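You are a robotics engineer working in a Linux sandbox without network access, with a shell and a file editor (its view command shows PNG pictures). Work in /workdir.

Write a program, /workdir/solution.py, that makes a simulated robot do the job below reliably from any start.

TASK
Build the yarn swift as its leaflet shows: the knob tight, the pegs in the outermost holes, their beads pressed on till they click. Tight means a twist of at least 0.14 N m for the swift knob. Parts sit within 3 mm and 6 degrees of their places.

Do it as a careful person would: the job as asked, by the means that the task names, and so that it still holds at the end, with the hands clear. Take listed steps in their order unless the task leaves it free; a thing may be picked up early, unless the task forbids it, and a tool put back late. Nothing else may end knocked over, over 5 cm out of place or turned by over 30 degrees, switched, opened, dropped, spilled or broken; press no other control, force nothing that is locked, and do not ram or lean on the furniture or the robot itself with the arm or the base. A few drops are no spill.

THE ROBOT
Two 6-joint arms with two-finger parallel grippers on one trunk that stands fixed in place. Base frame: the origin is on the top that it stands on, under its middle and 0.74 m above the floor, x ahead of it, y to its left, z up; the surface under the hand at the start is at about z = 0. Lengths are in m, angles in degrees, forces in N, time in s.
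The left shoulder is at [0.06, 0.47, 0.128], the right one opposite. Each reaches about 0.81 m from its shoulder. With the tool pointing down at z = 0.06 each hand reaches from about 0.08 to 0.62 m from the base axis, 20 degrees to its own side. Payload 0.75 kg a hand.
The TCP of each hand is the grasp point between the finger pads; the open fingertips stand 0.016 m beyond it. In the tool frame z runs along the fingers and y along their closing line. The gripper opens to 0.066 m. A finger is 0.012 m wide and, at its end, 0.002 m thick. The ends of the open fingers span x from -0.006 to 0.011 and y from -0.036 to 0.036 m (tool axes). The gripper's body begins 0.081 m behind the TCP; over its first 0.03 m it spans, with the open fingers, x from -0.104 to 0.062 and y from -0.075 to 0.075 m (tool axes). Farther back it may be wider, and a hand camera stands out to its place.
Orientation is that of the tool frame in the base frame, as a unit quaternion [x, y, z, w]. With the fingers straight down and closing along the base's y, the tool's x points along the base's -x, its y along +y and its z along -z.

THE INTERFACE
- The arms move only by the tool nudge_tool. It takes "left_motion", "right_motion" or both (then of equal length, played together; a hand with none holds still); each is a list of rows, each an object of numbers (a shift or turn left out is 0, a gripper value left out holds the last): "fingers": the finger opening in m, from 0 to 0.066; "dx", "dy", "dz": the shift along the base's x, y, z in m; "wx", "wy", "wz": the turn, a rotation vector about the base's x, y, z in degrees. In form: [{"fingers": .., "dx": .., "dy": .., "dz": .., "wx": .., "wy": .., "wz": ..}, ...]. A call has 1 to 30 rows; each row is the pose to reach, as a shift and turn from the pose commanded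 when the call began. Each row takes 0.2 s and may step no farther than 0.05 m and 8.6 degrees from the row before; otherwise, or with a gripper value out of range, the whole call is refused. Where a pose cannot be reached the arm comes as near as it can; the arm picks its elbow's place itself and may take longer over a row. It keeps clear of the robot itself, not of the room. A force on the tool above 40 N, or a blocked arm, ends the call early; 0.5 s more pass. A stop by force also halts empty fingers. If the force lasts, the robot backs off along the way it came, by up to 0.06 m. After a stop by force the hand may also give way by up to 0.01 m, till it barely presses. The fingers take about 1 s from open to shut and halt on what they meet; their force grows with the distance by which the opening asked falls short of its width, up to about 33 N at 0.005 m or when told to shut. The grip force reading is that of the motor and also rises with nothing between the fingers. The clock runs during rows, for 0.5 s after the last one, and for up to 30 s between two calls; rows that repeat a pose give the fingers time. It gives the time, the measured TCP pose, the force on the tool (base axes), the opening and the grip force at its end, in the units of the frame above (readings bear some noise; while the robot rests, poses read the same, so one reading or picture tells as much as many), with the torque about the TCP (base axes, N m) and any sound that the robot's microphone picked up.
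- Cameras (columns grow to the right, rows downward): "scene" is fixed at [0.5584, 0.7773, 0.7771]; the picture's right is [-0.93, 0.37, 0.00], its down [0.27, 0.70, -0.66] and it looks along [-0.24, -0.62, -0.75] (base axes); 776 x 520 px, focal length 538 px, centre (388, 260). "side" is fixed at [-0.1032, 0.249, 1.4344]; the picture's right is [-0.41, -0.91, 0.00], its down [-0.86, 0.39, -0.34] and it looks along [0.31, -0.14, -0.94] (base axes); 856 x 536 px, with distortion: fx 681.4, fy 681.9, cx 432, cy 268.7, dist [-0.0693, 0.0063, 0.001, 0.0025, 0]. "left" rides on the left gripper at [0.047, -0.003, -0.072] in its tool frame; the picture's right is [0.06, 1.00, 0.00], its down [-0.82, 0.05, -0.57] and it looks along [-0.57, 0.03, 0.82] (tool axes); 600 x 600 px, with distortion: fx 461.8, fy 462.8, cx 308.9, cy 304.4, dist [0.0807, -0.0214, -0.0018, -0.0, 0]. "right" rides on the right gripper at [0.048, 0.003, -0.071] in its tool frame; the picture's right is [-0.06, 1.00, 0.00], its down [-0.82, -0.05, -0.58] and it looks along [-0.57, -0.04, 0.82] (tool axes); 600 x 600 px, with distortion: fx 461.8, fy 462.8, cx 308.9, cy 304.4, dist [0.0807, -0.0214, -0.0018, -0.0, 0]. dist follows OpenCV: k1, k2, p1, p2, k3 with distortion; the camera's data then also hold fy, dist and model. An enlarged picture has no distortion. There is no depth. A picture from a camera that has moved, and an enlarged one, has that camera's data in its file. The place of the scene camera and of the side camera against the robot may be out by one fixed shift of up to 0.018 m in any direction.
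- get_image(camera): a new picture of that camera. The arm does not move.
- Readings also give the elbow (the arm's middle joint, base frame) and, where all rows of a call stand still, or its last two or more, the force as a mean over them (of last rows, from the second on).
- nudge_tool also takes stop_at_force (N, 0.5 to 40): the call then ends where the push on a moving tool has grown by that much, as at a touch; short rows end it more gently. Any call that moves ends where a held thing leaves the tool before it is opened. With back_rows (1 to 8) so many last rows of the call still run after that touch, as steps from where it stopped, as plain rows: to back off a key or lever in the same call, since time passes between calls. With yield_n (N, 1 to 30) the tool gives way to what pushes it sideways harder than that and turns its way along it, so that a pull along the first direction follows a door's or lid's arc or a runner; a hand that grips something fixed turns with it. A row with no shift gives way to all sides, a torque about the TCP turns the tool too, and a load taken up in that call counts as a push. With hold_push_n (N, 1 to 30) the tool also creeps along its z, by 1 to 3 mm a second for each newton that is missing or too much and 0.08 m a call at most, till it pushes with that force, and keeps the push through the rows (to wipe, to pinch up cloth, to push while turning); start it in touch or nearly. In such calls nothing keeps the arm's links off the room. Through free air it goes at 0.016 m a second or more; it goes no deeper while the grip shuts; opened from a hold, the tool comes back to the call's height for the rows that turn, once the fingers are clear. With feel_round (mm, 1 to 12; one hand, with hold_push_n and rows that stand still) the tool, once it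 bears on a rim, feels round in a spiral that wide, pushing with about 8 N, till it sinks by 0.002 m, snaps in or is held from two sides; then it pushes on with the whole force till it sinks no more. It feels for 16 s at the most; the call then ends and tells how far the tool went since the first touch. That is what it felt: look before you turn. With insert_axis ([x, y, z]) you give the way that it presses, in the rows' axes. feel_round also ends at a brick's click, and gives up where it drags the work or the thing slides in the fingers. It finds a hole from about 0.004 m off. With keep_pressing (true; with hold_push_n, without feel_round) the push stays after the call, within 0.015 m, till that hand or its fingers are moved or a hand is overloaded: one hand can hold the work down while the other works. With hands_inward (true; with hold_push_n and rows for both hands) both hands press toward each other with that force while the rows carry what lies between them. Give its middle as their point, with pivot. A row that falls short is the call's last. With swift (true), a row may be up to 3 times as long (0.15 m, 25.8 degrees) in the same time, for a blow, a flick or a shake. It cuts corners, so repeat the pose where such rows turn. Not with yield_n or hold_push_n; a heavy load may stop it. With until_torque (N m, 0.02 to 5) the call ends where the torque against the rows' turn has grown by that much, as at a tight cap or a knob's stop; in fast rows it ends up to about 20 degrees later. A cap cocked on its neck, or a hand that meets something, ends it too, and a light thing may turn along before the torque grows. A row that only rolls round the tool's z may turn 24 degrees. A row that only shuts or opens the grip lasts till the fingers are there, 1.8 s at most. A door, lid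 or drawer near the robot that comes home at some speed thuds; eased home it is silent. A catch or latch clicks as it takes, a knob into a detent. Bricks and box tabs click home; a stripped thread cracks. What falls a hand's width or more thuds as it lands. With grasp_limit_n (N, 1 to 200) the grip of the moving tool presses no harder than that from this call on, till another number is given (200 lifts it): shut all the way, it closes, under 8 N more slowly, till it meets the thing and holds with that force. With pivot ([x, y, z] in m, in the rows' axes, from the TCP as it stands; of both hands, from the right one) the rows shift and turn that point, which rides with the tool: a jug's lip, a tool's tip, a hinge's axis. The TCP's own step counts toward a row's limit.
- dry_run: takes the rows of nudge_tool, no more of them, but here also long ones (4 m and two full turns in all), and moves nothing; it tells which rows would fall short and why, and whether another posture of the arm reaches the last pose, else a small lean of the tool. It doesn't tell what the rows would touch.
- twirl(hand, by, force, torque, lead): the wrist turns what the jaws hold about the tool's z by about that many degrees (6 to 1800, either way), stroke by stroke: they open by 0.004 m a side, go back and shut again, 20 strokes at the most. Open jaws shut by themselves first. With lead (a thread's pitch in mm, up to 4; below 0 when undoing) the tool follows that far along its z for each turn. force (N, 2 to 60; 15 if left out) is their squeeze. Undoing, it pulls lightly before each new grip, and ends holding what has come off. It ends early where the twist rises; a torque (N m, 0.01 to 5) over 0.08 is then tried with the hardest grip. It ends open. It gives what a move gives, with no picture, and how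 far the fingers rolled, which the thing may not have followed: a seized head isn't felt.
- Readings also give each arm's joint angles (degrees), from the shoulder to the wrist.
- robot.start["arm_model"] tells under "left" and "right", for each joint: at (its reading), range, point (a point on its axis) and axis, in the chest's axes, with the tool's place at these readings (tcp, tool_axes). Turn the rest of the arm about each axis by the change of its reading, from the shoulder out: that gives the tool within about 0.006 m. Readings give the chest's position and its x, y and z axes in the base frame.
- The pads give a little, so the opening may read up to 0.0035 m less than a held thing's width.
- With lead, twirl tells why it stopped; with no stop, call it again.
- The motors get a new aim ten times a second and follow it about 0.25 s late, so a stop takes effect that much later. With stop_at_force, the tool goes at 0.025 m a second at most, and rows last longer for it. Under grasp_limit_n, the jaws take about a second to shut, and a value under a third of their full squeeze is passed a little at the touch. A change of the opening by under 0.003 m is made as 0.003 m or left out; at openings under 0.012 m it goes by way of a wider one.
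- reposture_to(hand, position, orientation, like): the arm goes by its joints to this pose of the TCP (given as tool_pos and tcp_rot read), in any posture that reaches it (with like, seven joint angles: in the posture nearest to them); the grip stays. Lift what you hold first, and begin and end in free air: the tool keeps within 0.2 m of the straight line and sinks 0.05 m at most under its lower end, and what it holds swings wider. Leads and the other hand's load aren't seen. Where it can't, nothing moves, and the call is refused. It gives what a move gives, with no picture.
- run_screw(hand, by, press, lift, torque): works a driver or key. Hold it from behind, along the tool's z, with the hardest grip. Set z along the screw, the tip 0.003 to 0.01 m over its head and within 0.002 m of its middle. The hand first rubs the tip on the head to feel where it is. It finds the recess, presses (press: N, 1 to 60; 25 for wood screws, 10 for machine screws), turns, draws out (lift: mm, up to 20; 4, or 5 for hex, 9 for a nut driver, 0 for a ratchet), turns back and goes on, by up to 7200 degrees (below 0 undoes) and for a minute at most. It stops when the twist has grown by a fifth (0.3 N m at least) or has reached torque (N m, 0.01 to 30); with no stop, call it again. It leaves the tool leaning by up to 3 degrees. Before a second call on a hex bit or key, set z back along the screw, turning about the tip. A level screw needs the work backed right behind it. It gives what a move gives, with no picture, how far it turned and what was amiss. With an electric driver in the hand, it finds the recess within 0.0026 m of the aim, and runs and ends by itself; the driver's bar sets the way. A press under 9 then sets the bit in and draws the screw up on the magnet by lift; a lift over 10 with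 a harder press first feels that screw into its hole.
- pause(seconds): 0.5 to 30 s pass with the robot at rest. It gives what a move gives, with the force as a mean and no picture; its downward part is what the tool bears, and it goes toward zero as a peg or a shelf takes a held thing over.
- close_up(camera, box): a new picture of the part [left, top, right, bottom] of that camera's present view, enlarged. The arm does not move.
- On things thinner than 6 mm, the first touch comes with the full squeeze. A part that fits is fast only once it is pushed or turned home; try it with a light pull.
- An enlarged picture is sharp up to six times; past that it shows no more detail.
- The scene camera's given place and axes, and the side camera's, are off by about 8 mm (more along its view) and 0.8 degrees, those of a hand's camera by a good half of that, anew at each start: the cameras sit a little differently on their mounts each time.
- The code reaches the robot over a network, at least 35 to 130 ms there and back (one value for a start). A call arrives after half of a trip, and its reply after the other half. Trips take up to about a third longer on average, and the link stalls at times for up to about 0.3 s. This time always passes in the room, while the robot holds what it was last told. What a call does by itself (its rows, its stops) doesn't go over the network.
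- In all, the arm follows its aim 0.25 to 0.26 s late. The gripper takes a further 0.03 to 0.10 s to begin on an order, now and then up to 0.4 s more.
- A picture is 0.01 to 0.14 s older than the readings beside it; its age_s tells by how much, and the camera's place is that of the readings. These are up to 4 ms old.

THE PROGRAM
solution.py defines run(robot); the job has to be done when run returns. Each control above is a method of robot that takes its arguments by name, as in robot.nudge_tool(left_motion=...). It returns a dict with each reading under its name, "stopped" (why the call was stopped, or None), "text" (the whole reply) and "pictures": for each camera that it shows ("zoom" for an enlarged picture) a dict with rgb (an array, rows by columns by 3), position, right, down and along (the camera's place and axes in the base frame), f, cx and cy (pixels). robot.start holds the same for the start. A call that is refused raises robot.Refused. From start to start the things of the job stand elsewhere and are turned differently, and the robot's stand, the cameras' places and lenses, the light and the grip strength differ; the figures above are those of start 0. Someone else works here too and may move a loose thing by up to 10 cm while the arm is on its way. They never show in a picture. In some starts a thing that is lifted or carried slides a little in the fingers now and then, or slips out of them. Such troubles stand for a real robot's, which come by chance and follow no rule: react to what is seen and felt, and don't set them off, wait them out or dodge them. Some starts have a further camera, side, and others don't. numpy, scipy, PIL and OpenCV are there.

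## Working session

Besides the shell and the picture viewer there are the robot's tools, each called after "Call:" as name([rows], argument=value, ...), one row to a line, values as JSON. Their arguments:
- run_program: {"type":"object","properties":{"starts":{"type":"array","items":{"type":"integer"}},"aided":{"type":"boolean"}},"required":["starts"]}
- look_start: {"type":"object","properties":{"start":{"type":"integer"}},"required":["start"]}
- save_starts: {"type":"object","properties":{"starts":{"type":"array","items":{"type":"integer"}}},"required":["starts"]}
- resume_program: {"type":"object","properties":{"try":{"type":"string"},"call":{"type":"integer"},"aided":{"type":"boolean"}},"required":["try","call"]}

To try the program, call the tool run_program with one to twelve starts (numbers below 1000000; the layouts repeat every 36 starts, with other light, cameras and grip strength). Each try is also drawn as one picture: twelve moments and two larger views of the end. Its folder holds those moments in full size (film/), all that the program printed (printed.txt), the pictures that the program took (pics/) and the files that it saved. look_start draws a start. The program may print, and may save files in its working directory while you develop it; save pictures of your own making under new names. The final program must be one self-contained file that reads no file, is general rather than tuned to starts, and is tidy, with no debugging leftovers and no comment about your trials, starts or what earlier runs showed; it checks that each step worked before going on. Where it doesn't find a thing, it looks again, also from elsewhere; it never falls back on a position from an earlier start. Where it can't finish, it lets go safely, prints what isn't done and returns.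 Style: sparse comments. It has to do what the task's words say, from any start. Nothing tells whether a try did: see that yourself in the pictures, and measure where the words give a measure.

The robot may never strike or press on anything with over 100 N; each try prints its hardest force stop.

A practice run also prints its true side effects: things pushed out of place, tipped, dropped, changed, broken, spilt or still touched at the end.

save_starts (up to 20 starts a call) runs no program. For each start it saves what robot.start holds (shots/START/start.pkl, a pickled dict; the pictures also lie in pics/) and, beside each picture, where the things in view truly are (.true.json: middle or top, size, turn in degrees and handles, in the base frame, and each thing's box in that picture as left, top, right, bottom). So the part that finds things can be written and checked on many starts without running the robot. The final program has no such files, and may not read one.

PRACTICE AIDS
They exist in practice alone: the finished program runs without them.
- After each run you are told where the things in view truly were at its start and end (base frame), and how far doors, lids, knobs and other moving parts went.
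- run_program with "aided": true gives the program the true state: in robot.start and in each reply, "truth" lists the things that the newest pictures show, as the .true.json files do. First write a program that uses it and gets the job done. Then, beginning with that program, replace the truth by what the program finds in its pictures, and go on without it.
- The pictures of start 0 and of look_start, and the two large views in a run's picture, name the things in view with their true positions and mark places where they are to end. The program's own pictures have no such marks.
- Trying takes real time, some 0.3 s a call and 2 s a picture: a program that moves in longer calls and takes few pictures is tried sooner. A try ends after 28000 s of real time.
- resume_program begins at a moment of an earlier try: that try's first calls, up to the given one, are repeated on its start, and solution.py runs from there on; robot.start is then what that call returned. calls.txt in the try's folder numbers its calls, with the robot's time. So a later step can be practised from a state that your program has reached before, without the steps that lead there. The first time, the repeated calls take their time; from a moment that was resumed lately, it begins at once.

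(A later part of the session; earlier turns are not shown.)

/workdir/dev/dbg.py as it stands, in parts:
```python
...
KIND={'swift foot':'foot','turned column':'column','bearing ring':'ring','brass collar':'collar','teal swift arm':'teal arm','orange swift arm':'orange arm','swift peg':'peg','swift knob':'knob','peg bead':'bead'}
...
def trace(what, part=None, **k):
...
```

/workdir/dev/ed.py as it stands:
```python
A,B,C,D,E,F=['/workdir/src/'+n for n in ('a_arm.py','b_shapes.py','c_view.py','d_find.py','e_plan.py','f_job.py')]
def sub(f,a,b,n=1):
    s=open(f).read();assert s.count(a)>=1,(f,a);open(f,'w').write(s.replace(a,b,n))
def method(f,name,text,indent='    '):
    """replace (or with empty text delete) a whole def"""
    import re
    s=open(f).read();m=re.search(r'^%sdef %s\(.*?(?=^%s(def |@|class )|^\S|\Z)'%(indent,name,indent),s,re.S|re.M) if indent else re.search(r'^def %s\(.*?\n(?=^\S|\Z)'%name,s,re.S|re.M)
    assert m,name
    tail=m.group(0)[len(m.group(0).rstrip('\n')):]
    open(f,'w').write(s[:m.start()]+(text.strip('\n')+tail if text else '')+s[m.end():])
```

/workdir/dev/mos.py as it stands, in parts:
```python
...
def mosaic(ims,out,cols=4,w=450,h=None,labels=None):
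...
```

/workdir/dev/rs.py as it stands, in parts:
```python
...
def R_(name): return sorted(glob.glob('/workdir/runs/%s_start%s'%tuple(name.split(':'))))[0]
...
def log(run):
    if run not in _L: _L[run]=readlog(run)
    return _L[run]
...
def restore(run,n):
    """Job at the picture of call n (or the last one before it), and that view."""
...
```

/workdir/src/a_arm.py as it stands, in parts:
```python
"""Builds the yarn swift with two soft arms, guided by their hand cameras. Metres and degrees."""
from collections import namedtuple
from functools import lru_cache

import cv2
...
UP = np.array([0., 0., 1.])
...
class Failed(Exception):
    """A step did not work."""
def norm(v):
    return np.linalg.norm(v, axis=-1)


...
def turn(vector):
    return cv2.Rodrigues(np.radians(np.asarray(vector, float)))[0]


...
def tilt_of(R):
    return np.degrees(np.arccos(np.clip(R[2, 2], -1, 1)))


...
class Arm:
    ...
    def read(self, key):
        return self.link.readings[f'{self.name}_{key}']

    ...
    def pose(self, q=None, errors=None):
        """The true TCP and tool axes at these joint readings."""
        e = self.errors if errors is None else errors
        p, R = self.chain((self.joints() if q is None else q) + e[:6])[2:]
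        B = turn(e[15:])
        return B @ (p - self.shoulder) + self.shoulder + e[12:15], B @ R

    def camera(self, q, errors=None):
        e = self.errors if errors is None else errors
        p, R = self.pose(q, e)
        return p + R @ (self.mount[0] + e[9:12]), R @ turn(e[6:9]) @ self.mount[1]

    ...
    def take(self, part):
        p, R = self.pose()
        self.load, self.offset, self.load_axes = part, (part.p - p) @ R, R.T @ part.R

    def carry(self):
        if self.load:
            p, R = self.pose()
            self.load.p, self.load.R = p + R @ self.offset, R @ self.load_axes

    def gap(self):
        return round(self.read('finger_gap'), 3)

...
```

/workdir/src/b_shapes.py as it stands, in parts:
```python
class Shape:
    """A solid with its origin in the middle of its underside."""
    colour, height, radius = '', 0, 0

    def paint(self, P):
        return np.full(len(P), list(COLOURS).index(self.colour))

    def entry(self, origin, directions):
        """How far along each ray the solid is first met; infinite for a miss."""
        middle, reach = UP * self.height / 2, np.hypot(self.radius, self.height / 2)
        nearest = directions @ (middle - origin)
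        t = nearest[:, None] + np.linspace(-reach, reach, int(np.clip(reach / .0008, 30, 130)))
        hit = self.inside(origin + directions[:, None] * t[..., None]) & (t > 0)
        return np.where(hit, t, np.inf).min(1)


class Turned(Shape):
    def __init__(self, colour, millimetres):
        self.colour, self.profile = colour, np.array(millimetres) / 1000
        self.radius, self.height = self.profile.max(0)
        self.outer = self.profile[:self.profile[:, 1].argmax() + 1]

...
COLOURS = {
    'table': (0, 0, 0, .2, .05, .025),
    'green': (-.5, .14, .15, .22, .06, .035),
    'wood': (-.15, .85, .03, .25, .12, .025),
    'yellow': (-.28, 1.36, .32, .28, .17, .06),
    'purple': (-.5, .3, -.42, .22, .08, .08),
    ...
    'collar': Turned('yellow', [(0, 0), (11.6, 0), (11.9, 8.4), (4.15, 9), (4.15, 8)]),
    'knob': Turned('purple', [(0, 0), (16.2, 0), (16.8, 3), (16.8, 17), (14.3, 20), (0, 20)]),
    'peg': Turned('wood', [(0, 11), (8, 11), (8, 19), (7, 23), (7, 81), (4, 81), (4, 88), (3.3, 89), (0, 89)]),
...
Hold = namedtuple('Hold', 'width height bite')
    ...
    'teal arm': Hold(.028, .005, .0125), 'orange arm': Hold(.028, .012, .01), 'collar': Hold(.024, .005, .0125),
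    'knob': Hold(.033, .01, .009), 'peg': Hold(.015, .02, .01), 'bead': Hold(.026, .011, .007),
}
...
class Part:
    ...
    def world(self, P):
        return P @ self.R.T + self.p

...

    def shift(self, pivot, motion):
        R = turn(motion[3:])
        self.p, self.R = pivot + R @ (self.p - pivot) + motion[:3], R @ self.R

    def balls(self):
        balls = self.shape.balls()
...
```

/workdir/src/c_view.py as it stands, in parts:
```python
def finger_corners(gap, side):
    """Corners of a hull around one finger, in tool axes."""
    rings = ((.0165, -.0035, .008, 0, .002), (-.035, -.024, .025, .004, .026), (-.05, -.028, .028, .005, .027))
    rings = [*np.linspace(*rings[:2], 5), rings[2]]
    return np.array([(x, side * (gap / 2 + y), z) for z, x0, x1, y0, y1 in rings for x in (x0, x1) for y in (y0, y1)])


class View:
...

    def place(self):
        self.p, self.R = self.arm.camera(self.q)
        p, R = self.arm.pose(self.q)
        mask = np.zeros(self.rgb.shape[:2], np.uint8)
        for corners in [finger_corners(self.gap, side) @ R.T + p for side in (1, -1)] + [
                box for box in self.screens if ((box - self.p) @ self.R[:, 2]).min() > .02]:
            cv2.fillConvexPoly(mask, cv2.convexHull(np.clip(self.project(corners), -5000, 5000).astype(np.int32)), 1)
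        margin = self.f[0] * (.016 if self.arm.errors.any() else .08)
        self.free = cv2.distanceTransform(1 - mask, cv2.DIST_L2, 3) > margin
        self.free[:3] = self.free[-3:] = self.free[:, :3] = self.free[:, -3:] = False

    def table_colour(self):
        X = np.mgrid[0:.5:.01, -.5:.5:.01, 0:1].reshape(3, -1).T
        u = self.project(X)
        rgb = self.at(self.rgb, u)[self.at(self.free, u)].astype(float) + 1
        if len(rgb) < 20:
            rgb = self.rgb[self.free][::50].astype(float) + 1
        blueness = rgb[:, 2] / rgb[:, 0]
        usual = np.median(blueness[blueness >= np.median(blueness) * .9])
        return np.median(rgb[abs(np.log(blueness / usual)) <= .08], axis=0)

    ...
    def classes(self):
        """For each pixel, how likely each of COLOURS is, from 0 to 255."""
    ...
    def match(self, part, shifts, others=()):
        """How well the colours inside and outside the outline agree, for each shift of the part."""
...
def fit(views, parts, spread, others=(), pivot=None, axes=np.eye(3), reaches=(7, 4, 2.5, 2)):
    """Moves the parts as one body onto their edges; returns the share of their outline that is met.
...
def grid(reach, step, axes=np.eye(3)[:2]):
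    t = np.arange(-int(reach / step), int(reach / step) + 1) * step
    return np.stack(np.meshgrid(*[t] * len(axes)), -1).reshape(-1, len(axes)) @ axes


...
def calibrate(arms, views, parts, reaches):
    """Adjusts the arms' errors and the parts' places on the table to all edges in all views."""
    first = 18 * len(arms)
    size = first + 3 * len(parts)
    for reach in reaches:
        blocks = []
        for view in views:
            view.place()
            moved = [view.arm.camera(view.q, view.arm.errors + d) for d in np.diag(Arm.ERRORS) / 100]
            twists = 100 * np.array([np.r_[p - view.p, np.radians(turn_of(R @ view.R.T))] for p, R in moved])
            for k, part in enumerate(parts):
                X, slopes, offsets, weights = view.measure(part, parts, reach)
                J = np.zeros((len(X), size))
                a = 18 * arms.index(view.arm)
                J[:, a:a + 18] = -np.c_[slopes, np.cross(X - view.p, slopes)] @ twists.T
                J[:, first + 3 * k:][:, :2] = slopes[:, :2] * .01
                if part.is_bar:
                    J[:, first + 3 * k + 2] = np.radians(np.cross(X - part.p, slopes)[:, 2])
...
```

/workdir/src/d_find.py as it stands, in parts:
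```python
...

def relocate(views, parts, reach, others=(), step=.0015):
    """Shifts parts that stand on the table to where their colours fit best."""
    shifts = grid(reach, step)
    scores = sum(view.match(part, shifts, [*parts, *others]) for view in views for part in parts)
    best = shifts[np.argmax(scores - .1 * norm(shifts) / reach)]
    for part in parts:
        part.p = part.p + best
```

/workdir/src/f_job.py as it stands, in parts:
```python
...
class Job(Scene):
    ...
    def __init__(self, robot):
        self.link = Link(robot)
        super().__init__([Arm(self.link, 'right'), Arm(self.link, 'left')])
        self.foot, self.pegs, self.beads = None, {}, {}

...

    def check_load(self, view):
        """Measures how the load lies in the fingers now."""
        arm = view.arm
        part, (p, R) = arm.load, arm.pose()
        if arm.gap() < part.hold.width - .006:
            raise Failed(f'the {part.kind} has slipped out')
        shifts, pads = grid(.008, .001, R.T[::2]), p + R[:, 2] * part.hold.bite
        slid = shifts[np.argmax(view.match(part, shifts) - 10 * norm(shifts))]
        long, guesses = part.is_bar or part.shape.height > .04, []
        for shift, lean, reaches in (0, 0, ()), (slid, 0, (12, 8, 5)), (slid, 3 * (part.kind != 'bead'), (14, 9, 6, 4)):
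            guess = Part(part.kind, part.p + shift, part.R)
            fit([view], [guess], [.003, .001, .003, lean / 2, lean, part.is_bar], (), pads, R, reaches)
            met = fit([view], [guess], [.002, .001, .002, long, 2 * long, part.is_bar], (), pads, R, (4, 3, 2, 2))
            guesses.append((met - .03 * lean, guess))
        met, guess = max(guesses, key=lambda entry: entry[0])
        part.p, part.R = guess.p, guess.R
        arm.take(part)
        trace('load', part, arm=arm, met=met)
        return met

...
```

```bash
cd /workdir && sed -n '/confirm peg/,$p' runs/029_start1/trace.txt | cut -c1-150 | grep -v '^ ' | head -22; echo;  sed -n '/confirm peg/,$p' runs/029_start3/trace.txt | cut -c1-150 | grep -v '^ ' | head -75; echo; sed -n '/confirm column/,$p' runs/029_start23/trace.txt | cut -c1-150 | grep -v '^ ' | head -12
```

```text
258 402s confirm peg [411.3,-209.4,9.0] err[-0.7,1.6,-0.5] tilt0/0.0 score=0.54
263 408s over peg [411.3,-209.4,9.0] r g37.4 F[3.7,3.5,-2.4] cost11.3 pitch0 miss=[0.3,-0.1,-1.8]
265 409s load peg [410.6,-208.5,7.9] err[-0.2,2.5,-1.6] tilt0/0.4 r g14.3 F[1.7,1.8,0.0] off[1.9,0.7,29.5] met=1.00
270 418s track foot [262.0,6.0,0.0] err[-0.0,2.0,0.0] tilt0/0.0 yaw-36.6 tilt2.0 (144,0) met=0.78
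272 420s track foot [262.2,6.4,0.0] err[0.2,2.4,0.0] tilt0/0.0 yaw-36.6 tilt0.7 (144,0) met=0.85
278 427s track foot [262.1,5.9,0.0] err[0.1,1.9,0.0] tilt0/0.0 yaw-90.3 tilt1.4 (90,2) met=0.68
280 431s load peg [259.6,-143.3,114.1] err[2.4,4.8,-0.4] tilt2/1.5 r g14.3 F[0.7,0.6,3.8] off[1.3,0.4,29.7] met=0.53
280 431s track foot [262.7,6.1,0.0] err[0.7,2.1,0.0] tilt0/0.0 yaw-90.2 tilt2.3 (90,2) met=0.85
282 434s aim peg [259.6,-143.3,114.1] r g14.3 F[0.4,0.7,-1.3] miss=[0.2,0.2,5.3] X=[261.8,-144.7,91.4]
285 438s missed peg [259.6,-143.3,114.1] r g14.3 F[-0.8,-2.5,4.1] miss=[0.3,0.9,-1.8]
287 440s load peg [261.7,-144.5,113.1] err[3.1,4.0,-0.4] tilt2/2.0 r g14.3 F[-0.2,1.5,-3.9] off[0.6,0.8,29.9] met=0.62
287 440s track foot [262.1,6.3,0.0] err[0.1,2.3,0.0] tilt0/0.0 yaw-90.3 tilt3.1 (90,3) met=0.83
292 446s aim peg [261.7,-144.5,113.1] r g14.3 F[2.1,2.7,0.6] miss=[0.7,1.0,4.6] X=[261.6,-144.9,89.1]
295 451s missed peg [261.7,-144.5,113.1] r g14.3 F[-0.2,0.1,7.1] miss=[0.3,0.6,-0.3]
297 452s load peg [261.1,-145.1,110.4] err[3.5,4.7,-0.2] tilt3/2.9 r g14.3 F[-0.8,1.1,-5.8] off[0.5,0.8,29.9] met=0.52
297 452s track foot [262.3,6.3,0.0] err[0.3,2.3,0.0] tilt0/0.0 yaw-90.4 tilt3.1 (90,3) met=0.86
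302 457s aim peg [261.1,-145.1,110.4] r g14.3 F[0.4,0.9,-0.4] miss=[1.0,0.0,4.0] X=[261.6,-145.1,89.0]
305 462s missed peg [261.1,-145.1,110.4] r g14.3 F[0.4,-1.0,5.7] miss=[0.8,0.2,-0.7]
307 464s load peg [262.9,-143.7,109.1] err[4.4,5.4,-0.4] tilt2/2.6 r g14.3 F[-0.4,1.1,-4.9] off[-1.3,0.9,29.9] met=0.57
307 464s track foot [262.0,6.4,0.0] err[-0.0,2.4,0.0] tilt0/0.0 yaw-90.2 tilt3.1 (90,3) met=0.78
311 468s aim peg [262.9,-143.7,109.1] r g14.3 F[1.1,3.6,1.1] miss=[0.2,-0.2,3.7] X=[261.9,-145.0,88.9]
314 473s missed peg [262.9,-143.7,109.1] r g14.3 F[-0.6,-0.9,6.1] miss=[-0.3,-0.1,-0.7]

293 481s confirm peg [406.9,-177.3,9.0] err[-3.1,-2.3,-0.5] tilt0/0.0 score=0.56
295 484s over peg [406.9,-177.3,9.0] r g37.0 F[-3.5,-2.4,1.7] cost11.3 pitch0 miss=[-0.5,0.1,-0.5]
297 485s load peg [406.2,-176.8,9.5] err[-2.9,-2.7,0.0] tilt0/0.2 r g14.6 F[-2.6,-3.5,2.9] off[1.9,0.3,28.9] met=1.00
302 495s track foot [257.5,-9.2,0.0] err[-3.5,-1.2,0.0] tilt0/0.0 yaw145.1 tilt1.1 (-35,0) met=0.83
304 498s track foot [257.8,-8.9,0.0] err[-3.2,-0.9,0.0] tilt0/0.0 yaw145.6 tilt0.5 (-35,0) met=0.83
310 506s track foot [257.4,-9.3,0.0] err[-3.6,-1.3,0.0] tilt0/0.0 yaw179.4 tilt0.0 (0,0) met=0.69
312 509s load peg [256.2,-162.4,119.7] err[-4.0,-2.6,0.2] tilt0/0.3 r g14.6 F[1.3,0.5,2.9] off[2.5,0.4,29.0] met=0.93
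312 509s track foot [257.4,-8.9,0.0] err[-3.6,-0.9,0.0] tilt0/0.0 yaw179.4 tilt0.6 (0,0) met=0.83
314 512s aim peg [256.2,-162.4,119.7] r g14.6 F[1.5,0.7,2.7] miss=[0.2,0.5,4.5] X=[256.0,-160.2,95.1]
315 514s in peg [256.2,-162.4,119.7] r g14.6 F[-1.5,-2.8,1.2] miss=[0.3,-0.5,-4.1]
316 515s lower peg [256.2,-162.4,119.7] r g14.6 F[3.9,4.9,6.9] miss=[1.2,0.0,-1.8]
320 518s track foot [257.5,-9.2,0.0] err[-3.5,-1.2,0.0] tilt0/0.0 yaw179.6 tilt1.4 (0,0) met=0.80
320 518s seated peg [256.8,-160.0,83.1] err[-3.9,-2.1,0.6] tilt2/1.4 met0.81 d[0.2,0.1,-0.4] match0.20
326 530s confirm peg [405.5,-227.4,9.0] err[-3.5,-2.4,-0.5] tilt0/0.0 score=0.60
328 533s over peg [405.5,-227.4,9.0] r g36.7 F[-3.5,-3.9,2.1] cost11.3 pitch0 miss=[0.8,-0.0,0.2]
330 534s load peg [405.7,-227.7,9.3] err[-3.4,-2.6,-0.2] tilt0/0.2 r g14.6 F[-2.1,-0.4,2.7] off[2.9,0.5,29.4] met=0.97
334 543s track foot [257.6,-9.4,0.0] err[-3.4,-1.4,0.0] tilt0/0.0 yaw179.8 tilt0.3 (0,0) met=0.76
336 546s track foot [257.0,-9.1,0.0] err[-4.0,-1.1,0.0] tilt0/0.0 yaw179.5 tilt1.0 (0,0) met=0.76
342 556s track foot [257.7,-9.1,0.0] err[-3.3,-1.1,0.0] tilt0/0.0 yaw90.5 tilt2.2 (-89,2) met=0.78
344 559s load peg [259.5,-160.2,116.0] err[-3.9,-1.8,0.4] tilt2/2.3 r g14.6 F[1.3,1.7,4.6] off[3.4,0.8,29.2] met=0.88
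344 559s track foot [257.6,-8.8,0.0] err[-3.4,-0.8,0.0] tilt0/0.0 yaw90.5 tilt2.2 (-89,2) met=0.94
348 564s aim peg [259.5,-160.2,116.0] r g14.6 F[0.5,0.3,0.1] miss=[-0.5,-0.0,3.6] X=[259.5,-160.2,91.4]
349 566s in peg [259.5,-160.2,116.0] r g14.6 F[-2.6,-4.7,0.5] miss=[-1.1,-0.3,-4.9]
350 567s lower peg [259.5,-160.2,116.0] r g14.6 F[3.5,4.2,6.4] miss=[-0.0,-0.1,0.4]
354 571s track foot [257.7,-9.1,0.0] err[-3.3,-1.1,0.0] tilt0/0.0 yaw90.5 tilt2.0 (-90,2) met=0.77
354 571s seated peg [259.3,-160.2,81.9] err[-3.8,-2.8,0.4] tilt2/2.0 met0.83 d[0.1,0.1,-0.2] match0.07
360 584s confirm peg [405.6,-277.5,9.0] err[-3.4,-2.5,-0.5] tilt0/0.0 score=0.58
363 588s over peg [405.6,-277.5,9.0] r g36.7 F[-5.5,-3.5,-0.3] cost11.3 pitch0 miss=[-0.5,-0.6,-0.7]
365 589s load peg [405.4,-277.5,9.8] err[-3.4,-2.7,0.3] tilt0/0.3 r g14.6 F[-5.5,-3.8,-0.2] off[1.3,0.6,28.8] met=1.00
369 597s track foot [257.5,-9.2,0.0] err[-3.5,-1.2,0.0] tilt0/0.0 yaw90.3 tilt0.4 (-89,0) met=0.76
371 601s track foot [257.5,-9.2,0.0] err[-3.5,-1.2,0.0] tilt0/0.0 yaw90.7 tilt0.6 (-89,0) met=0.83
377 610s track foot [257.4,-9.4,0.0] err[-3.6,-1.4,0.0] tilt0/0.0 yaw-0.1 tilt1.7 (-179,0) met=0.67
379 615s load peg [254.9,-157.9,116.7] err[-4.0,-2.9,-0.9] tilt2/3.0 r g14.6 F[-3.3,-8.6,-1.6] off[3.1,-0.4,29.6] met=0.74
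379 615s track foot [257.4,-9.4,0.0] err[-3.6,-1.4,0.0] tilt0/0.0 yaw-0.1 tilt0.9 (-179,0) met=0.93
381 618s aim peg [254.9,-157.9,116.7] r g14.6 F[-0.8,-0.8,-1.1] miss=[-0.1,-0.6,5.3] X=[257.2,-160.5,95.7]
382 619s in peg [254.9,-157.9,116.7] r g14.6 F[-3.3,-5.6,4.9] miss=[0.2,-1.1,-2.3]
383 620s lower peg [254.9,-157.9,116.7] r g14.6 F[2.8,5.2,7.4] miss=[0.6,0.7,-2.7]
387 624s track foot [257.4,-9.4,0.0] err[-3.6,-1.4,0.0] tilt0/0.0 yaw0.2 tilt1.7 (-179,0) met=0.90
387 624s seated peg [257.7,-160.2,82.5] err[-4.2,-2.4,-0.0] tilt1/1.6 met0.85 d[0.1,-0.1,-0.1] match0.42
393 638s confirm peg [404.3,-328.5,9.0] err[-3.7,-3.5,-0.5] tilt0/0.0 score=0.65
398 644s over peg [404.3,-328.5,9.0] r g36.7 F[1.6,0.1,-2.3] cost11.3 pitch0 miss=[0.0,0.3,-1.0]
400 645s load peg [406.5,-327.7,3.5] err[-1.7,-2.4,-6.0] tilt0/0.4 r g14.4 F[1.7,0.0,-0.4] off[-0.2,-0.4,34.9] met=0.44
404 653s track foot [257.5,-9.3,0.0] err[-3.5,-1.3,0.0] tilt0/0.0 yaw-0.1 tilt0.4 (-179,0) met=0.74
406 657s track foot [257.3,-8.9,0.0] err[-3.7,-0.9,0.0] tilt0/0.0 yaw0.7 tilt0.8 (-179,0) met=0.77
412 666s track foot [257.7,-9.5,0.0] err[-3.3,-1.5,0.0] tilt0/0.0 yaw-89.4 tilt1.4 (91,0) met=0.76
414 670s load peg [256.6,-161.3,120.3] err[-2.7,-4.0,-4.2] tilt1/1.4 r g14.4 F[-4.0,-7.5,-3.2] off[0.5,-0.6,33.1] met=0.49
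414 670s track foot [257.7,-9.5,0.0] err[-3.3,-1.5,0.0] tilt0/0.0 yaw-89.5 tilt0.8 (91,0) met=0.88
416 673s aim peg [256.6,-161.3,120.3] r g14.4 F[-3.0,-3.0,0.6] miss=[-0.5,0.3,3.0] X=[259.6,-160.5,96.3]
417 675s in peg [256.6,-161.3,120.3] r g14.4 F[-2.2,-2.8,1.4] miss=[-0.9,-0.6,-3.5]
418 676s lower peg [256.6,-161.3,120.3] r g14.4 F[3.2,3.4,8.2] miss=[0.5,-0.0,3.8]
427 688s track foot [257.7,-9.5,0.0] err[-3.3,-1.5,0.0] tilt0/0.0 yaw-89.8 tilt1.7 (90,2) met=0.40
427 688s seated peg [258.0,-160.7,81.2] err[-107.8,27.0,117.7] tilt91/1.7 met0.04 d[0.3,0.1,1.2] match0.03
433 699s confirm bead [272.1,-224.8,0.0] err[-3.9,-2.8,0.0] tilt0/0.0 score=1.00
436 703s over bead [272.1,-224.8,0.0] r g48.5 F[-2.6,-3.4,-1.8] cost2.6 pitch15 miss=[0.0,-0.7,-1.0]
438 705s load bead [271.3,-225.8,1.3] err[-3.7,-2.8,1.3] tilt0/0.0 r g24.1 F[-4.9,-3.5,-0.1] off[-1.0,-0.6,16.5] met=0.89
442 713s track foot [257.5,-9.0,0.0] err[-3.5,-1.0,0.0] tilt0/0.0 yaw-90.0 tilt0.3 (90,0) met=0.70
444 716s track foot [257.6,-8.9,0.0] err[-3.4,-0.9,0.0] tilt0/0.0 yaw-90.0 tilt0.4 (90,0) met=0.79
450 722s track foot [257.4,-9.6,0.0] err[-3.6,-1.6,0.0] tilt0/0.0 yaw-90.1 tilt1.4 (90,0) met=0.75
452 726s load bead [258.2,-158.2,196.6] err[-4.6,-2.4,1.6] tilt1/1.5 r g24.1 F[1.5,1.7,4.3] off[-1.1,-0.9,16.7] met=0.94
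452 726s track foot [257.5,-9.9,0.0] err[-3.5,-1.9,0.0] tilt0/0.0 yaw-90.1 tilt0.7 (90,0) met=0.89
452 726s peg peg [257.1,-160.1,85.6] err[-108.3,28.9,122.1] tilt91/0.8 met=0.31
453 728s aim bead [258.2,-158.2,196.6] r g24.1 F[1.5,1.1,4.1] miss=[0.1,-0.3,5.6] X=[258.3,-160.0,174.6]
454 729s in bead [258.2,-158.2,196.6] r g24.1 F[1.6,-0.4,3.4] miss=[0.7,0.5,-4.0]
455 730s press bead [258.2,-158.2,196.6] r g24.1 F[-0.7,-3.2,0.6] miss=[0.7,0.6,-1.1] heard= 
457 733s press bead [258.2,-158.2,196.6] r g24.1 F[-0.6,-3.1,2.1] miss=[1.5,1.7,-11.0] heard=   
458 734s press bead [258.2,-158.2,196.6] r g24.1 F[-2.2,-3.9,0.5] miss=[1.7,1.8,-23.8] heard=    
459 736s press bead [258.2,-158.2,196.6] r g24.1 F[-3.7,-5.2,-0.1] miss=[0.9,2.6,-38.5] heard=     
460 737s press bead [258.2,-158.2,196.6] r g24.1 F[-1.8,-2.1,2.0] miss=[0.7,3.1,-56.2] heard=      
461 738s press bead [258.2,-158.2,196.6] r g24.1 F[-5.5,-7.2,9.3] miss=[0.1,1.4,-70.4] heard=       
462 739s press bead [258.2,-158.2,196.6] r g23.9 F[-6.9,-9.5,23.3] miss=[0.1,1.8,-77.4] heard=        
463 740s press bead [258.2,-158.2,196.6] r g23.9 F[-6.6,-10.4,33.8] miss=[0.1,2.0,-80.6] heard=         
464 ['run', 'push', 'press', 'set_bead']  stopped in row 3 (right hand): the force on the tool passed its limit at 40 N (the readings are from
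Traceback (most recent call last):
<run_path>.Failed: the right arm was stopped: stopped in row 3 (right hand): the force on the tool passed its limit at 40 N (the readings are from aft


91 148s confirm column [227.7,207.6,0.0] err[-2.3,2.6,0.0] tilt0/0.0 score=0.85
93 151s over column [227.7,207.6,0.0] l g62.0 F[-2.9,2.6,2.5] cost0.4 pitch0 miss=[0.1,-0.5,-0.6]
95 152s load column [226.9,207.0,0.5] err[-2.1,2.0,0.5] tilt0/0.0 l g38.7 F[-2.0,3.7,1.7] off[2.1,-0.6,15.8] met=0.81
98 157s load column [252.5,7.3,142.3] err[-1.8,-12.1,24.3] tilt25/1.1 l g34.1 F[-5.5,15.9,-3.7] off[-3.7,-0.9,13.0] met=0.12
98 157s track foot [245.8,8.8,0.0] err[-2.2,1.8,0.0] tilt0/0.0 met=0.38
103 162s aim column [252.5,7.3,142.3] l g34.1 F[1.0,-3.2,3.1] miss=[0.9,0.9,3.3] X=[245.8,8.8,117.7]
105 166s in column [252.5,7.3,142.3] l g34.1 F[-3.1,9.6,1.3] miss=[-0.6,1.8,-2.6]
106 167s lower column [252.5,7.3,142.3] l g32.9 F[2.7,-6.5,14.5] miss=[1.8,-1.9,75.0]
112 176s lower column [252.5,7.3,142.3] l g32.9 F[-0.7,0.2,17.0] miss=[0.9,-1.5,74.8]
118 184s lower column [252.5,7.3,142.3] l g27.0 F[-0.8,4.5,4.5] miss=[2.3,1.4,61.0]
119 186s lower column [252.5,7.3,142.3] l g17.4 F[0.9,-0.9,20.0] miss=[5.2,-1.5,43.5]
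125 195s lower column [252.5,7.3,142.3] l g17.4 F[0.4,3.1,36.1] miss=[5.5,-4.1,43.1]
```

```bash
cd /workdir/dev && python3 rs.py 029:23 95 98 029:1 280 287 029:3 400 414 427 312 s450 && ls ../runs/029_start3/film | head -20
```

```text
00_0s.png
01_26s.png
02_78s.png
03_101s.png
04_126s.png
05_182s.png
06_227s.png
07_315s.png
08_390s.png
09_491s.png
10_673s.png
11_742s.png
```

View /workdir/view/m.png

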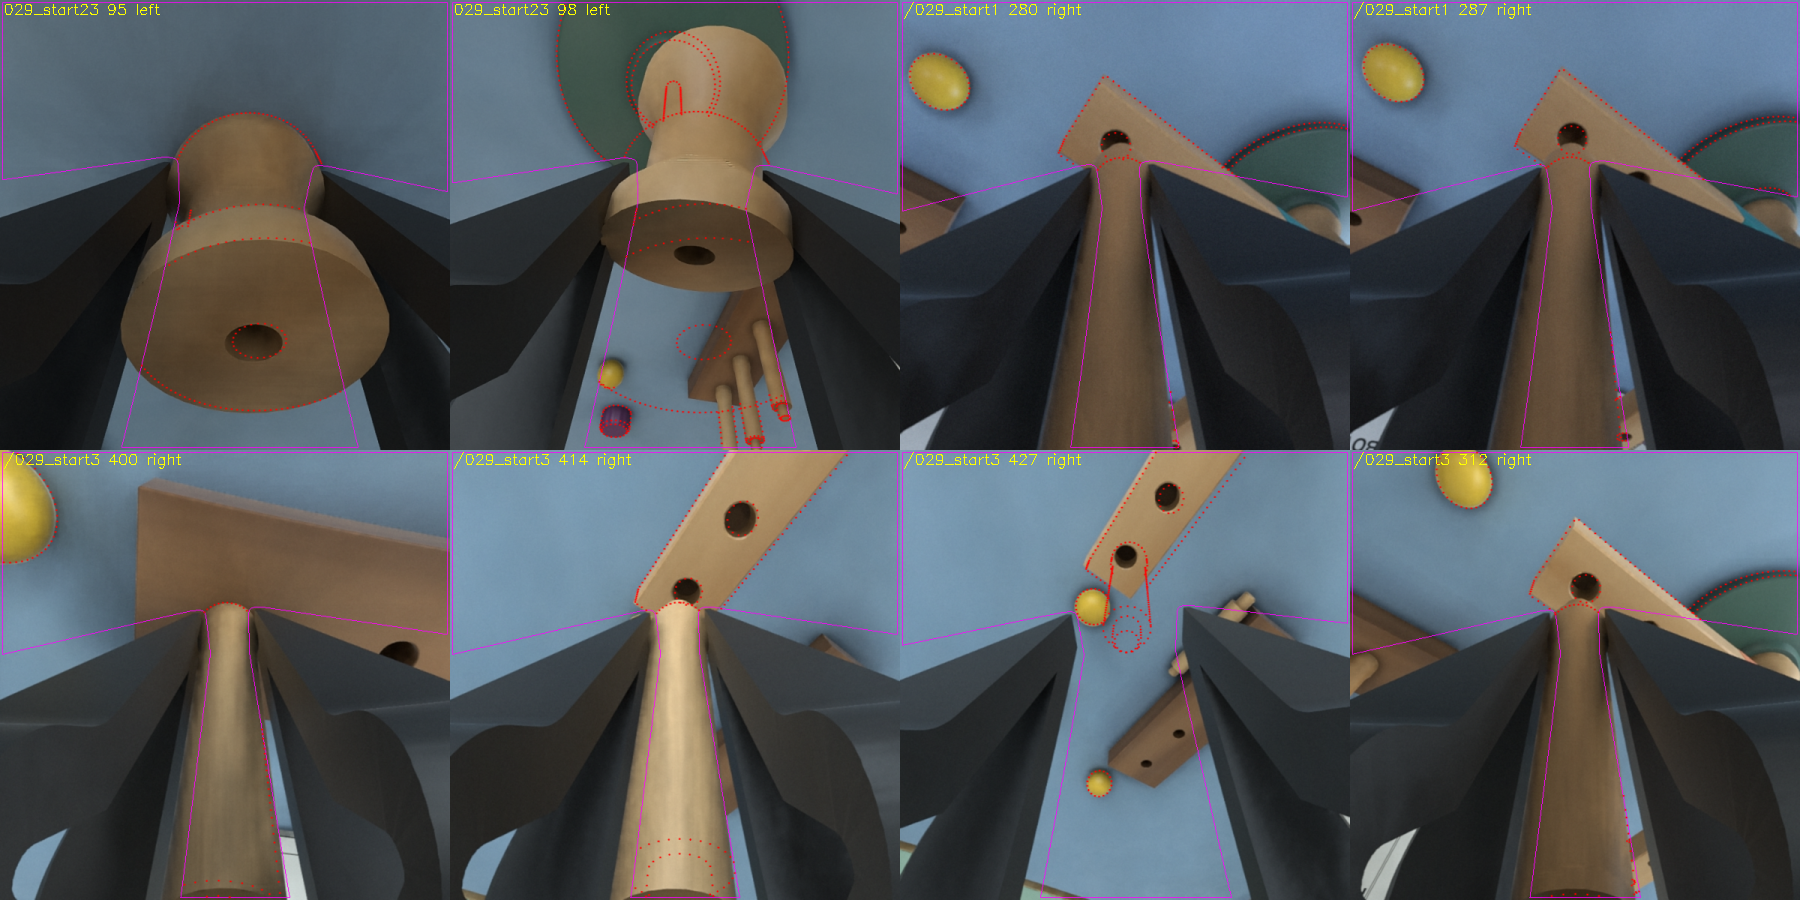

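```bash
cd /workdir && python3 - <<'EOF'
import sys;sys.path.insert(0,'dev')
from ed import *
sub(C,'''    def place(self):
        self.p, self.R = self.arm.camera(self.q)
        p, R = self.arm.pose(self.q)
        mask = np.zeros(self.rgb.shape[:2], np.uint8)
        for corners in [finger_corners(self.gap, side) @ R.T + p for side in (1, -1)] + [
''','''    def place(self, fingers=(1, -1)):
        """Takes the camera's pose from the calibration, and masks these fingers and the screens."""
        self.p, self.R = self.arm.camera(self.q)
        p, R = self.arm.pose(self.q)
        mask = np.zeros(self.rgb.shape[:2], np.uint8)
        for corners in [finger_corners(self.gap, side) @ R.T + p for side in fingers] + [
''')
sub(F,'''        long, guesses = part.is_bar or part.shape.height > .04, []
''','''        long, guesses = part.is_bar or part.shape.height > .04, []
''')
sub(F,'''        shifts, pads = grid(.008''','''        view.place(())
        shifts, pads = grid(.008''')
sub(F,'''        met, guess = max(guesses, key=lambda entry: entry[0])
''','''        view.place()
        met, guess = max(guesses, key=lambda entry: entry[0])
''')
EOF
cd dev; cat > h2.py <<'EOF'
from rs import *
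import copy
def tr(v,part):
    c=part.world(UP*part.shape.height/2);t=min([t for t in v.truth if KIND.get(t['name'])==part.kind],key=lambda t:norm(t['centre']-c));return t
kinds=sys.argv[1].split(',')
for name in sys.argv[2:]:
    run=R_(name);prev=None
    for l in log(run)[1:]:
        d=l[2]
        if d['pictures'] and 'state' in d:
            J,v=restore(run,d['n']);part=v.arm.load
            if part is None or (part.kind.split()[0] not in kinds and kinds!=['all']): continue
            if prev and prev[0]==part.kind and 'pick' not in d['stack']: v.arm.offset,v.arm.load_axes=prev[1:];v.arm.carry()
            t=tr(v,part);m=J.check_load(v);a=part;prev=(part.kind,v.arm.offset,v.arm.load_axes)
            print('%s %3d %-6s T%2d | %.2f t%4.1f %s'%(name,d['n'],part.kind[:6],t['tilt'],m,tilt_of(a.R),' '.join('%4.1f'%x for x in (a.world(UP*a.shape.height/2)-t['centre'])*1000)),(v.arm.offset*1000).round(1))
EOF
OMP_NUM_THREADS=1 python3 h2.py peg 029:1 029:3; OMP_NUM_THREADS=1 python3 h2.py all 027:3 029:23
```

```text
029:1 265 peg    T 0 | 0.74 t 0.9 -1.8 -0.6  7.4 [ 6.   0.6 20.6]
029:1 280 peg    T 2 | 0.72 t 1.8 -0.3  2.2  7.0 [ 4.5  0.4 22.3]
029:1 287 peg    T 2 | 0.66 t 1.5 -0.8  0.3  8.1 [ 6.2  0.4 21.3]
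029:1 297 peg    T 3 | 0.68 t 2.3 -0.7  0.7  4.4 [ 6.7  0.5 25.1]
029:1 307 peg    T 2 | 0.70 t 1.9 -1.1  0.3  3.6 [ 6.7  0.6 25.6]
029:1 316 peg    T 2 | 0.67 t 2.3 -1.1  0.6  3.1 [ 6.6  0.5 25.7]
029:1 322 peg    T 2 | 0.63 t 2.1 -1.3  0.3  2.8 [ 6.7  0.6 26.2]
029:3 297 peg    T 0 | 0.85 t 0.2 -2.9 -2.9  0.2 [ 1.8  0.2 28.7]
029:3 312 peg    T 0 | 0.77 t 0.8 -3.9 -2.6 -0.4 [ 2.1  0.3 29.6]
029:3 330 peg    T 0 | 0.79 t 0.2 -3.4 -2.8  0.0 [ 2.9  0.4 29.2]
029:3 344 peg    T 2 | 0.80 t 2.1 -3.9 -1.8  0.6 [ 3.3  0.6 29.1]
029:3 365 peg    T 0 | 0.85 t 0.3 -3.5 -2.8  0.4 [ 1.3  0.5 28.7]
029:3 379 peg    T 2 | 0.37 t 2.2 -3.7 -2.2 -3.8 [ 0.5 -1.8 32.5]
029:3 400 peg    T 0 | 0.77 t 0.3 -4.0 -3.0 -0.3 [ 2.1 -0.3 29.2]
029:3 414 peg    T 1 | 0.74 t 1.2 -3.5 -3.0 -0.5 [ 1.8 -0.5 29.5]
027:3  52 column T 0 | 0.87 t 0.2 -2.7 -2.0  0.4 [ 3.4  0.3 16.6]
027:3  65 collar T 0 | 0.73 t 0.0 -3.5 -2.7  0.3 [ 1.   0.9 15.9]
027:3  79 bead   T 0 | 0.77 t 0.0 -3.7 -3.1  1.2 [ 1.6  0.4 16.4]
027:3 108 column T 0 | 0.82 t 0.4 -3.0 -1.7  0.0 [ 1.2  0.4 16.7]
027:3 111 column T 0 | 0.84 t 0.3 -3.3 -2.2  0.9 [ 1.9  0.7 16.4]
027:3 130 ring   T 0 | 0.81 t 0.0 -4.0 -1.8  0.3 [ 1.4 -0.7 16.1]
027:3 134 ring   T 1 | 0.80 t 0.3 -3.6 -1.9  0.6 [ 2.4  0.5 16.4]
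027:3 155 teal a T 0 | 0.86 t 0.3 -3.0 -1.3 -0.2 [ 0.9 -0.3 17.1]
027:3 158 teal a T 0 | 0.86 t 0.3 -3.5 -1.5 -0.6 [ 0.8 -0.5 17.5]
027:3 176 orange T 0 | 0.82 t 0.1 -1.1 -1.5 -0.4 [ 2.  -0.3 22. ]
027:3 179 orange T 0 | 0.86 t 0.3 -4.1 -1.8 -1.0 [ 2.2  0.4 25.7]
027:3 206 collar T 0 | 0.71 t 0.0 -3.4 -2.1 -0.1 [ 2.5  0.6 16.1]
027:3 209 collar T 0 | 0.70 t 0.4 -3.1 -1.9  0.7 [ 2.3  0.6 15.8]
027:3 232 knob   T 0 | 0.40 t 0.0 -4.7 -3.3  1.1 [-0.7 -0.1 17.8]
027:3 236 knob   T 4 | 0.42 t 3.4 -3.7 -1.4  1.1 [-2.2 -1.  18. ]
029:23  50 bead   T 0 | 0.86 t 0.0 -2.2  3.1  1.5 [ 2.9 -0.9 16.3]
029:23  65 bead   T 0 | 0.77 t 0.0 -1.4  0.9  1.2 [ 3.7 -0.9 15.8]
029:23  95 column T 0 | 0.86 t 0.0 -2.1  2.0  0.5 [ 2.2 -0.7 15.8]
029:23  98 column T25 | 0.17 t 1.3 -1.2 -8.3 24.5 [ 0.   0.5 12.8]
```

```bash
cd /workdir && python3 - <<'EOF'
import sys;sys.path.insert(0,'dev')
from ed import *
sub(B,"'peg': Hold(.015, .02, .01)","'peg': Hold(.014, .034, .01)")
s=open(D).read()
s=s.replace("\n\n\n\ndef relocate","\n\n\ndef relocate")
s+='''

def fit_load(view, part):
    """Fits the part that the camera's own hand holds, however it has slid; returns the share of its outline met."""
    p, R = view.arm.pose()
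    pads, long = p + R[:, 2] * part.hold.bite, part.is_bar or part.shape.height > .04

    def guess(shifts, turns):
        tries = [Part(part.kind, part.p, part.R) for _ in turns]
        for each, angles in zip(tries, turns):
            each.shift(pads, np.r_[0, 0, 0, angles])
        scores = np.array([view.match(each, shifts) - 2 * norm(shifts) - norm(angles) / 600 for each, angles in zip(tries, turns)])
        best, shift = np.unravel_index(scores.argmax(), scores.shape)
        return Part(part.kind, tries[best].p + shifts[shift], tries[best].R)

    def refine(each, lean, reaches):
        lean *= part.kind != 'bead'
        fit([view], [each], [.003, .001, .003, lean / 2, lean, part.is_bar], (), pads, R, reaches)
        met = fit([view], [each], [.002, .001, .002, long, 2 * long, part.is_bar], (), pads, R, (4, 3, 2, 2))
        return met - .08 * (lean > 0), each

    view.place(())
    near, still = grid(.008, .001, R.T[::2]), np.zeros((1, 3))
    fits = [refine(guess(still, still), 0, ()), refine(guess(near, still), 0, (12, 8, 5)), refine(guess(near, still), 3, (14, 9, 6, 4))]
    if max(met for met, _ in fits) < part.shape.plain:
        far = (grid(.012, .003, R.T[:2])[:, None] + np.arange(-.015, .05, .003)[:, None] * R[:, 2]).reshape(-1, 3)
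        fits.append(refine(guess(far, grid(30, 10, R.T[:2])), 10, (24, 18, 14, 9, 6, 4)))
    view.place()
    met, best = max(fits, key=lambda entry: entry[0])
    part.p, part.R = best.p, best.R
    return met
'''
open(D,'w').write(s)
sub(B,"    colour, height, radius = '', 0, 0\n","    colour, height, radius, plain = '', 0, 0, .5\n")
sub(B,'''    def __init__(self, colour, millimetres):
        self.colour, self.profile = colour, np.array(millimetres) / 1000
''','''    def __init__(self, colour, millimetres, plain=.5):
        self.colour, self.profile, self.plain = colour, np.array(millimetres) / 1000, plain
''')
sub(B,"(14.3, 20), (0, 20)]),","(14.3, 20), (0, 20)], .27),")
method(F,'check_load','''
    def check_load(self, view):
        """Measures how the load lies in the fingers now."""
        arm = view.arm
        part = arm.load
        if arm.gap() < part.hold.width - .014:
            raise Failed(f'the {part.kind} has slipped out')
        met = fit_load(view, part)
        arm.take(part)
        trace('load', part, arm=arm, met=met)
        return met
''')
EOF
cd dev;  time OMP_NUM_THREADS=1 python3 h2.py all 029:23 028:1 | grep -v "0.[6-9][0-9] t"
```

```text
029:23  98 column T25 | 0.21 t36.1  0.2 -0.2 -33.0 [-8.5  3.3 65.5]
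028:1  51 knob   T 0 | 0.37 t 0.0  0.1  1.8  0.4 [ 1.2  0.4 17.8]
028:1 172 knob   T 0 | 0.41 t 0.0 -0.3  1.9  0.2 [-0.7  0.4 19.1]
028:1 176 knob   T 1 | 0.43 t 0.6  0.5  2.8  0.9 [-0.1 -1.3 18.6]
028:1 251 peg    T 8 | 0.28 t 0.3 -3.2  2.0  0.4 [ 3.3 -3.  40.7]
028:1 266 peg    T 8 | 0.26 t 2.4 -2.7  3.9  2.9 [ 4.9 -3.2 38. ]
028:1 276 peg    T 8 | 0.37 t 3.2 -1.9  3.5 -0.2 [ 3.5 -3.4 40.8]
028:1 286 peg    T 8 | 0.37 t 3.5 -2.8  3.9  0.5 [ 3.5 -3.9 40.7]
028:1 296 peg    T 8 | 0.37 t 4.0 -2.4  3.3  0.9 [ 3.7 -3.7 40.1]
028:1 306 peg    T 8 | 0.34 t 4.0 -2.2  4.0  0.3 [ 3.7 -3.7 40.3]
028:1 316 peg    T 7 | 0.38 t 3.6 -2.4  4.0  0.2 [ 3.6 -3.4 40. ]
real	0m16.450s
user	0m14.268s
sys	0m2.110s
```

```bash
cd /workdir/dev && cat > k1.py <<'EOF'
from rs import *
PAL=np.array([(200,160,120),(0,140,0),(90,170,230),(0,255,255),(200,0,160),(255,255,255),(200,200,0),(0,100,255),(20,50,100),(40,40,40)])
ims=[];lab=[]
for a in sys.argv[1:]:
    if ':' in a: run=R_(a);continue
    J,v=restore(run,int(a));ims.append(v.rgb[:,:,::-1]);ims.append(np.uint8(v.classes@PAL/255));lab+=[a,a]
mosaic(ims,'/workdir/view/m.png',6,300,300,lab)
EOF
python3 k1.py 029:23 98 95 028:1 266 251 029:1 280 029:3 414 427 320 027:1 241
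```

```text
(no output)
```

View /workdir/view/m.png

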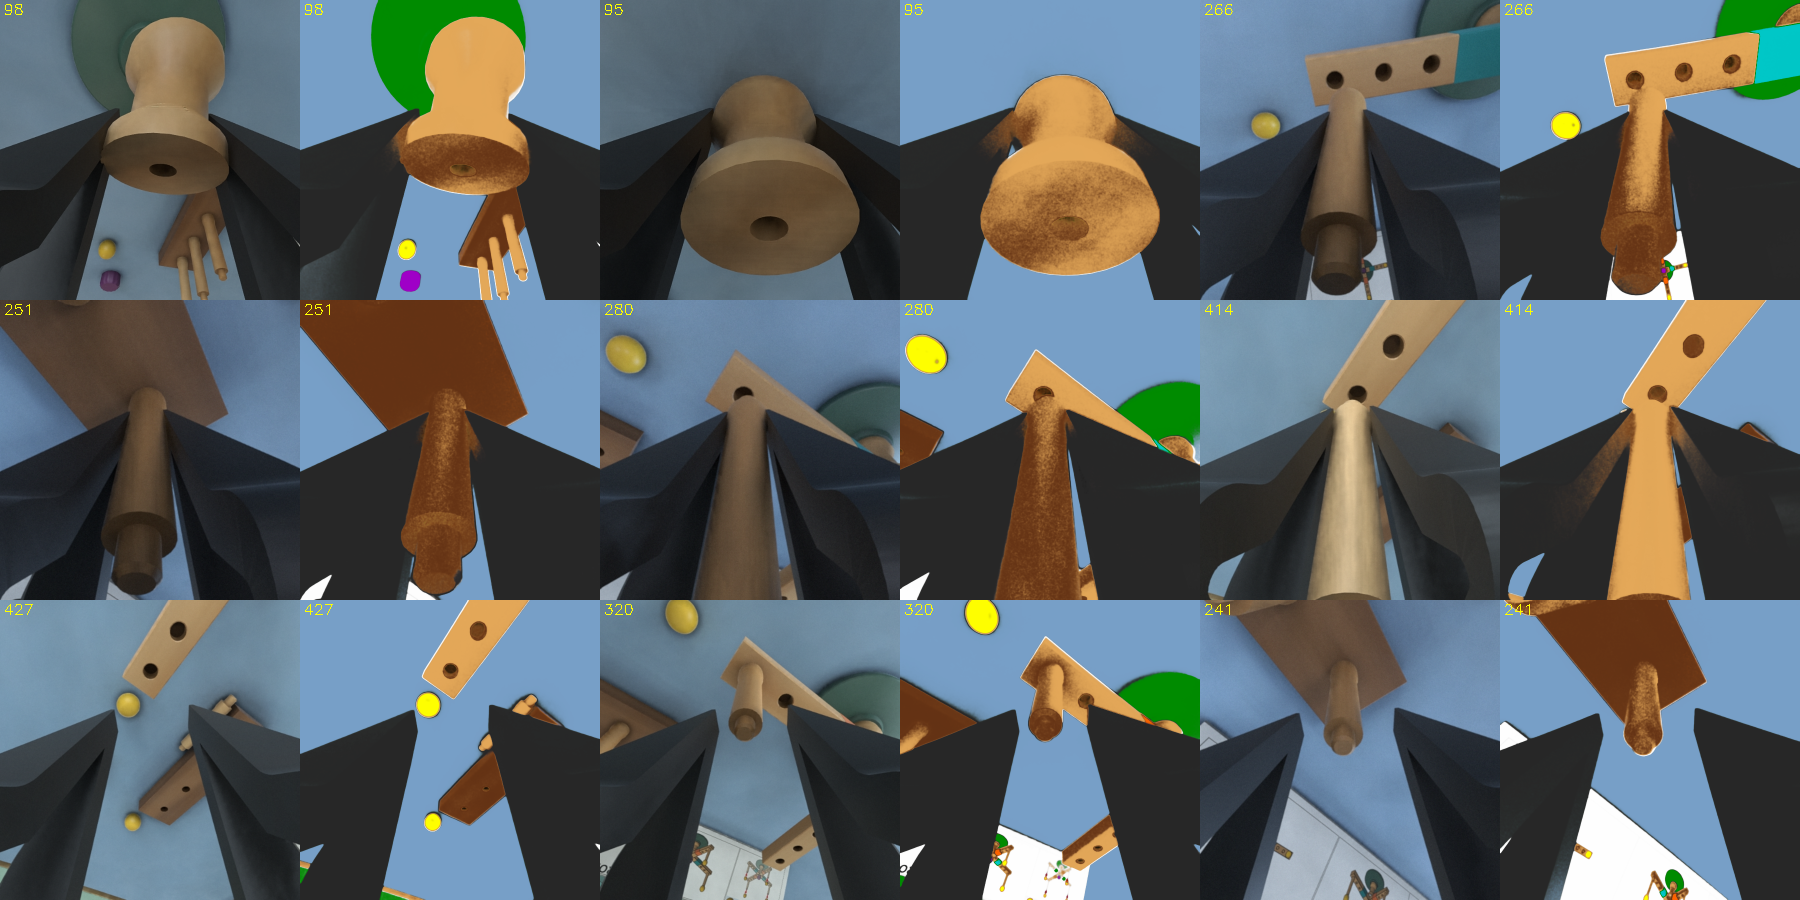

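```bash
cd /workdir && python3 - <<'EOF'
import sys;sys.path.insert(0,'dev')
from ed import *
sub(A,"from collections import namedtuple\n","from collections import namedtuple\nfrom copy import copy\n")
sub(C,'''    def table_colour(self):''','''    def between_fingers(self):
        """This view for what the hand holds: the fingers hide none of it, but their shade turns wood brown."""
        view, classes = copy(self), self.classes.copy()
        classes[..., list(COLOURS).index('wood')] += classes[..., list(COLOURS).index('brown')]
        view.cache = {**self.cache, 'classes': classes}
        view.place(())
        return view

    def table_colour(self):''')
sub(B,'''    def shift(self, pivot, motion):
        R = turn(motion[3:])
        self.p, self.R = pivot + R @ (self.p - pivot) + motion[:3], R @ self.R
''','''    def shift(self, pivot, motion):
        R = turn(motion[3:])
        self.p, self.R = pivot + R @ (self.p - pivot) + motion[:3], R @ self.R
        return self
''')
method(D,'fit_load','''
def likeliest(views, guesses, shifts, count, others=()):
    """The few guesses whose colours fit best, each moved by its best shift."""
    scores = np.array([sum(view.match(guess, shifts, others) for view in views) - 2 * norm(shifts) for guess in guesses])
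    return [Part(guesses[i].kind, guesses[i].p + shifts[scores[i].argmax()], guesses[i].R) for i in np.argsort(-scores.max(1))[:count]]


def fit_load(view, part):
    """Fits the part that the camera's own hand holds, however it has slid; returns the share of its outline met."""
    view, (p, R) = view.between_fingers(), view.arm.pose()
    pads, long = p + R[:, 2] * part.hold.bite, part.is_bar or part.shape.height > .04

    def refine(guess, lean, reaches):
        guess, lean = copy(guess), lean * (part.kind != 'bead')
        fit([view], [guess], [.003, .001 + lean / 3000, .003, lean, lean, part.is_bar], (), pads, R, reaches)
        met = fit([view], [guess], [.002, .001, .002, long, 2 * long, part.is_bar], (), pads, R, (4, 3, 2, 2))
        return met - .08 * (lean > 0 and not long), guess

    slid, = likeliest([view], [part], grid(.008, .001, R.T[::2]), 1)
    fits = [refine(part, 0, ()), refine(slid, 0, (12, 8, 5)), refine(slid, 3, (14, 9, 6, 4))]
    if max(met for met, _ in fits) < part.shape.plain:
        guesses = [copy(part).shift(pads, np.r_[0, 0, 0, angles]).shift(pads, np.r_[depth * R[:, 2], 0, 0, 0])
                   for angles in grid(30, 7.5, R.T[:2]) for depth in np.arange(0, part.shape.height, .015)]
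        fits += [refine(guess, 6, (20, 14, 9, 6, 4)) for guess in likeliest([view], guesses, grid(.0095, .003, R.T), 8)]
    met, best = max(fits, key=lambda entry: entry[0])
    part.p, part.R = best.p, best.R
    return met
''',indent='')
EOF
cd dev;  time OMP_NUM_THREADS=1 python3 h2.py all 029:23 028:1 | grep  "peg\|column\|knob"
```

```text
029:23  95 column T 0 | 0.86 t 0.0 -2.1  2.0  0.5 [ 2.2 -0.7 15.8]
029:23  98 column T25 | 0.91 t25.2 -3.0  2.2  0.6 [20.   3.8 34.7]
028:1  51 knob   T 0 | 0.38 t 4.1 -0.5  1.4  1.0 [ 1.1  0.6 17.2]
028:1  65 column T 0 | 0.84 t 0.1 -0.1  1.3  0.4 [ 2.8  0.7 16.3]
028:1  68 column T 1 | 0.83 t 0.6 -0.0  2.0  0.5 [ 2.3  0.4 15.9]
028:1 172 knob   T 0 | 0.41 t 0.0 -0.3  1.9  0.2 [-0.7  0.4 19.1]
028:1 176 knob   T 1 | 0.43 t 0.6  0.5  2.8  0.9 [-0.1 -1.3 18.6]
028:1 251 peg    T 8 | 0.80 t 7.9 -0.6  1.7  0.6 [ 3.3  0.6 40.5]
028:1 266 peg    T 8 | 0.64 t 8.4 -0.2  1.7  1.2 [ 4.8  0.7 39.9]
028:1 276 peg    T 8 | 0.72 t 7.7 -0.0  1.3  0.3 [ 4.2  0.7 40.6]
028:1 286 peg    T 8 | 0.74 t 8.1 -0.8  1.7  0.6 [ 4.2  0.2 40.8]
028:1 296 peg    T 8 | 0.72 t 8.5 -0.1  1.3  0.8 [ 4.3  0.4 40.6]
028:1 306 peg    T 8 | 0.74 t 8.2  0.0  2.0  0.9 [ 4.1  0.6 40. ]
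028:1 316 peg    T 7 | 0.78 t 7.3 -0.2  1.9  0.0 [ 4.4  0.6 40.5]
real	0m9.685s
user	0m9.339s
sys	0m0.336s
```

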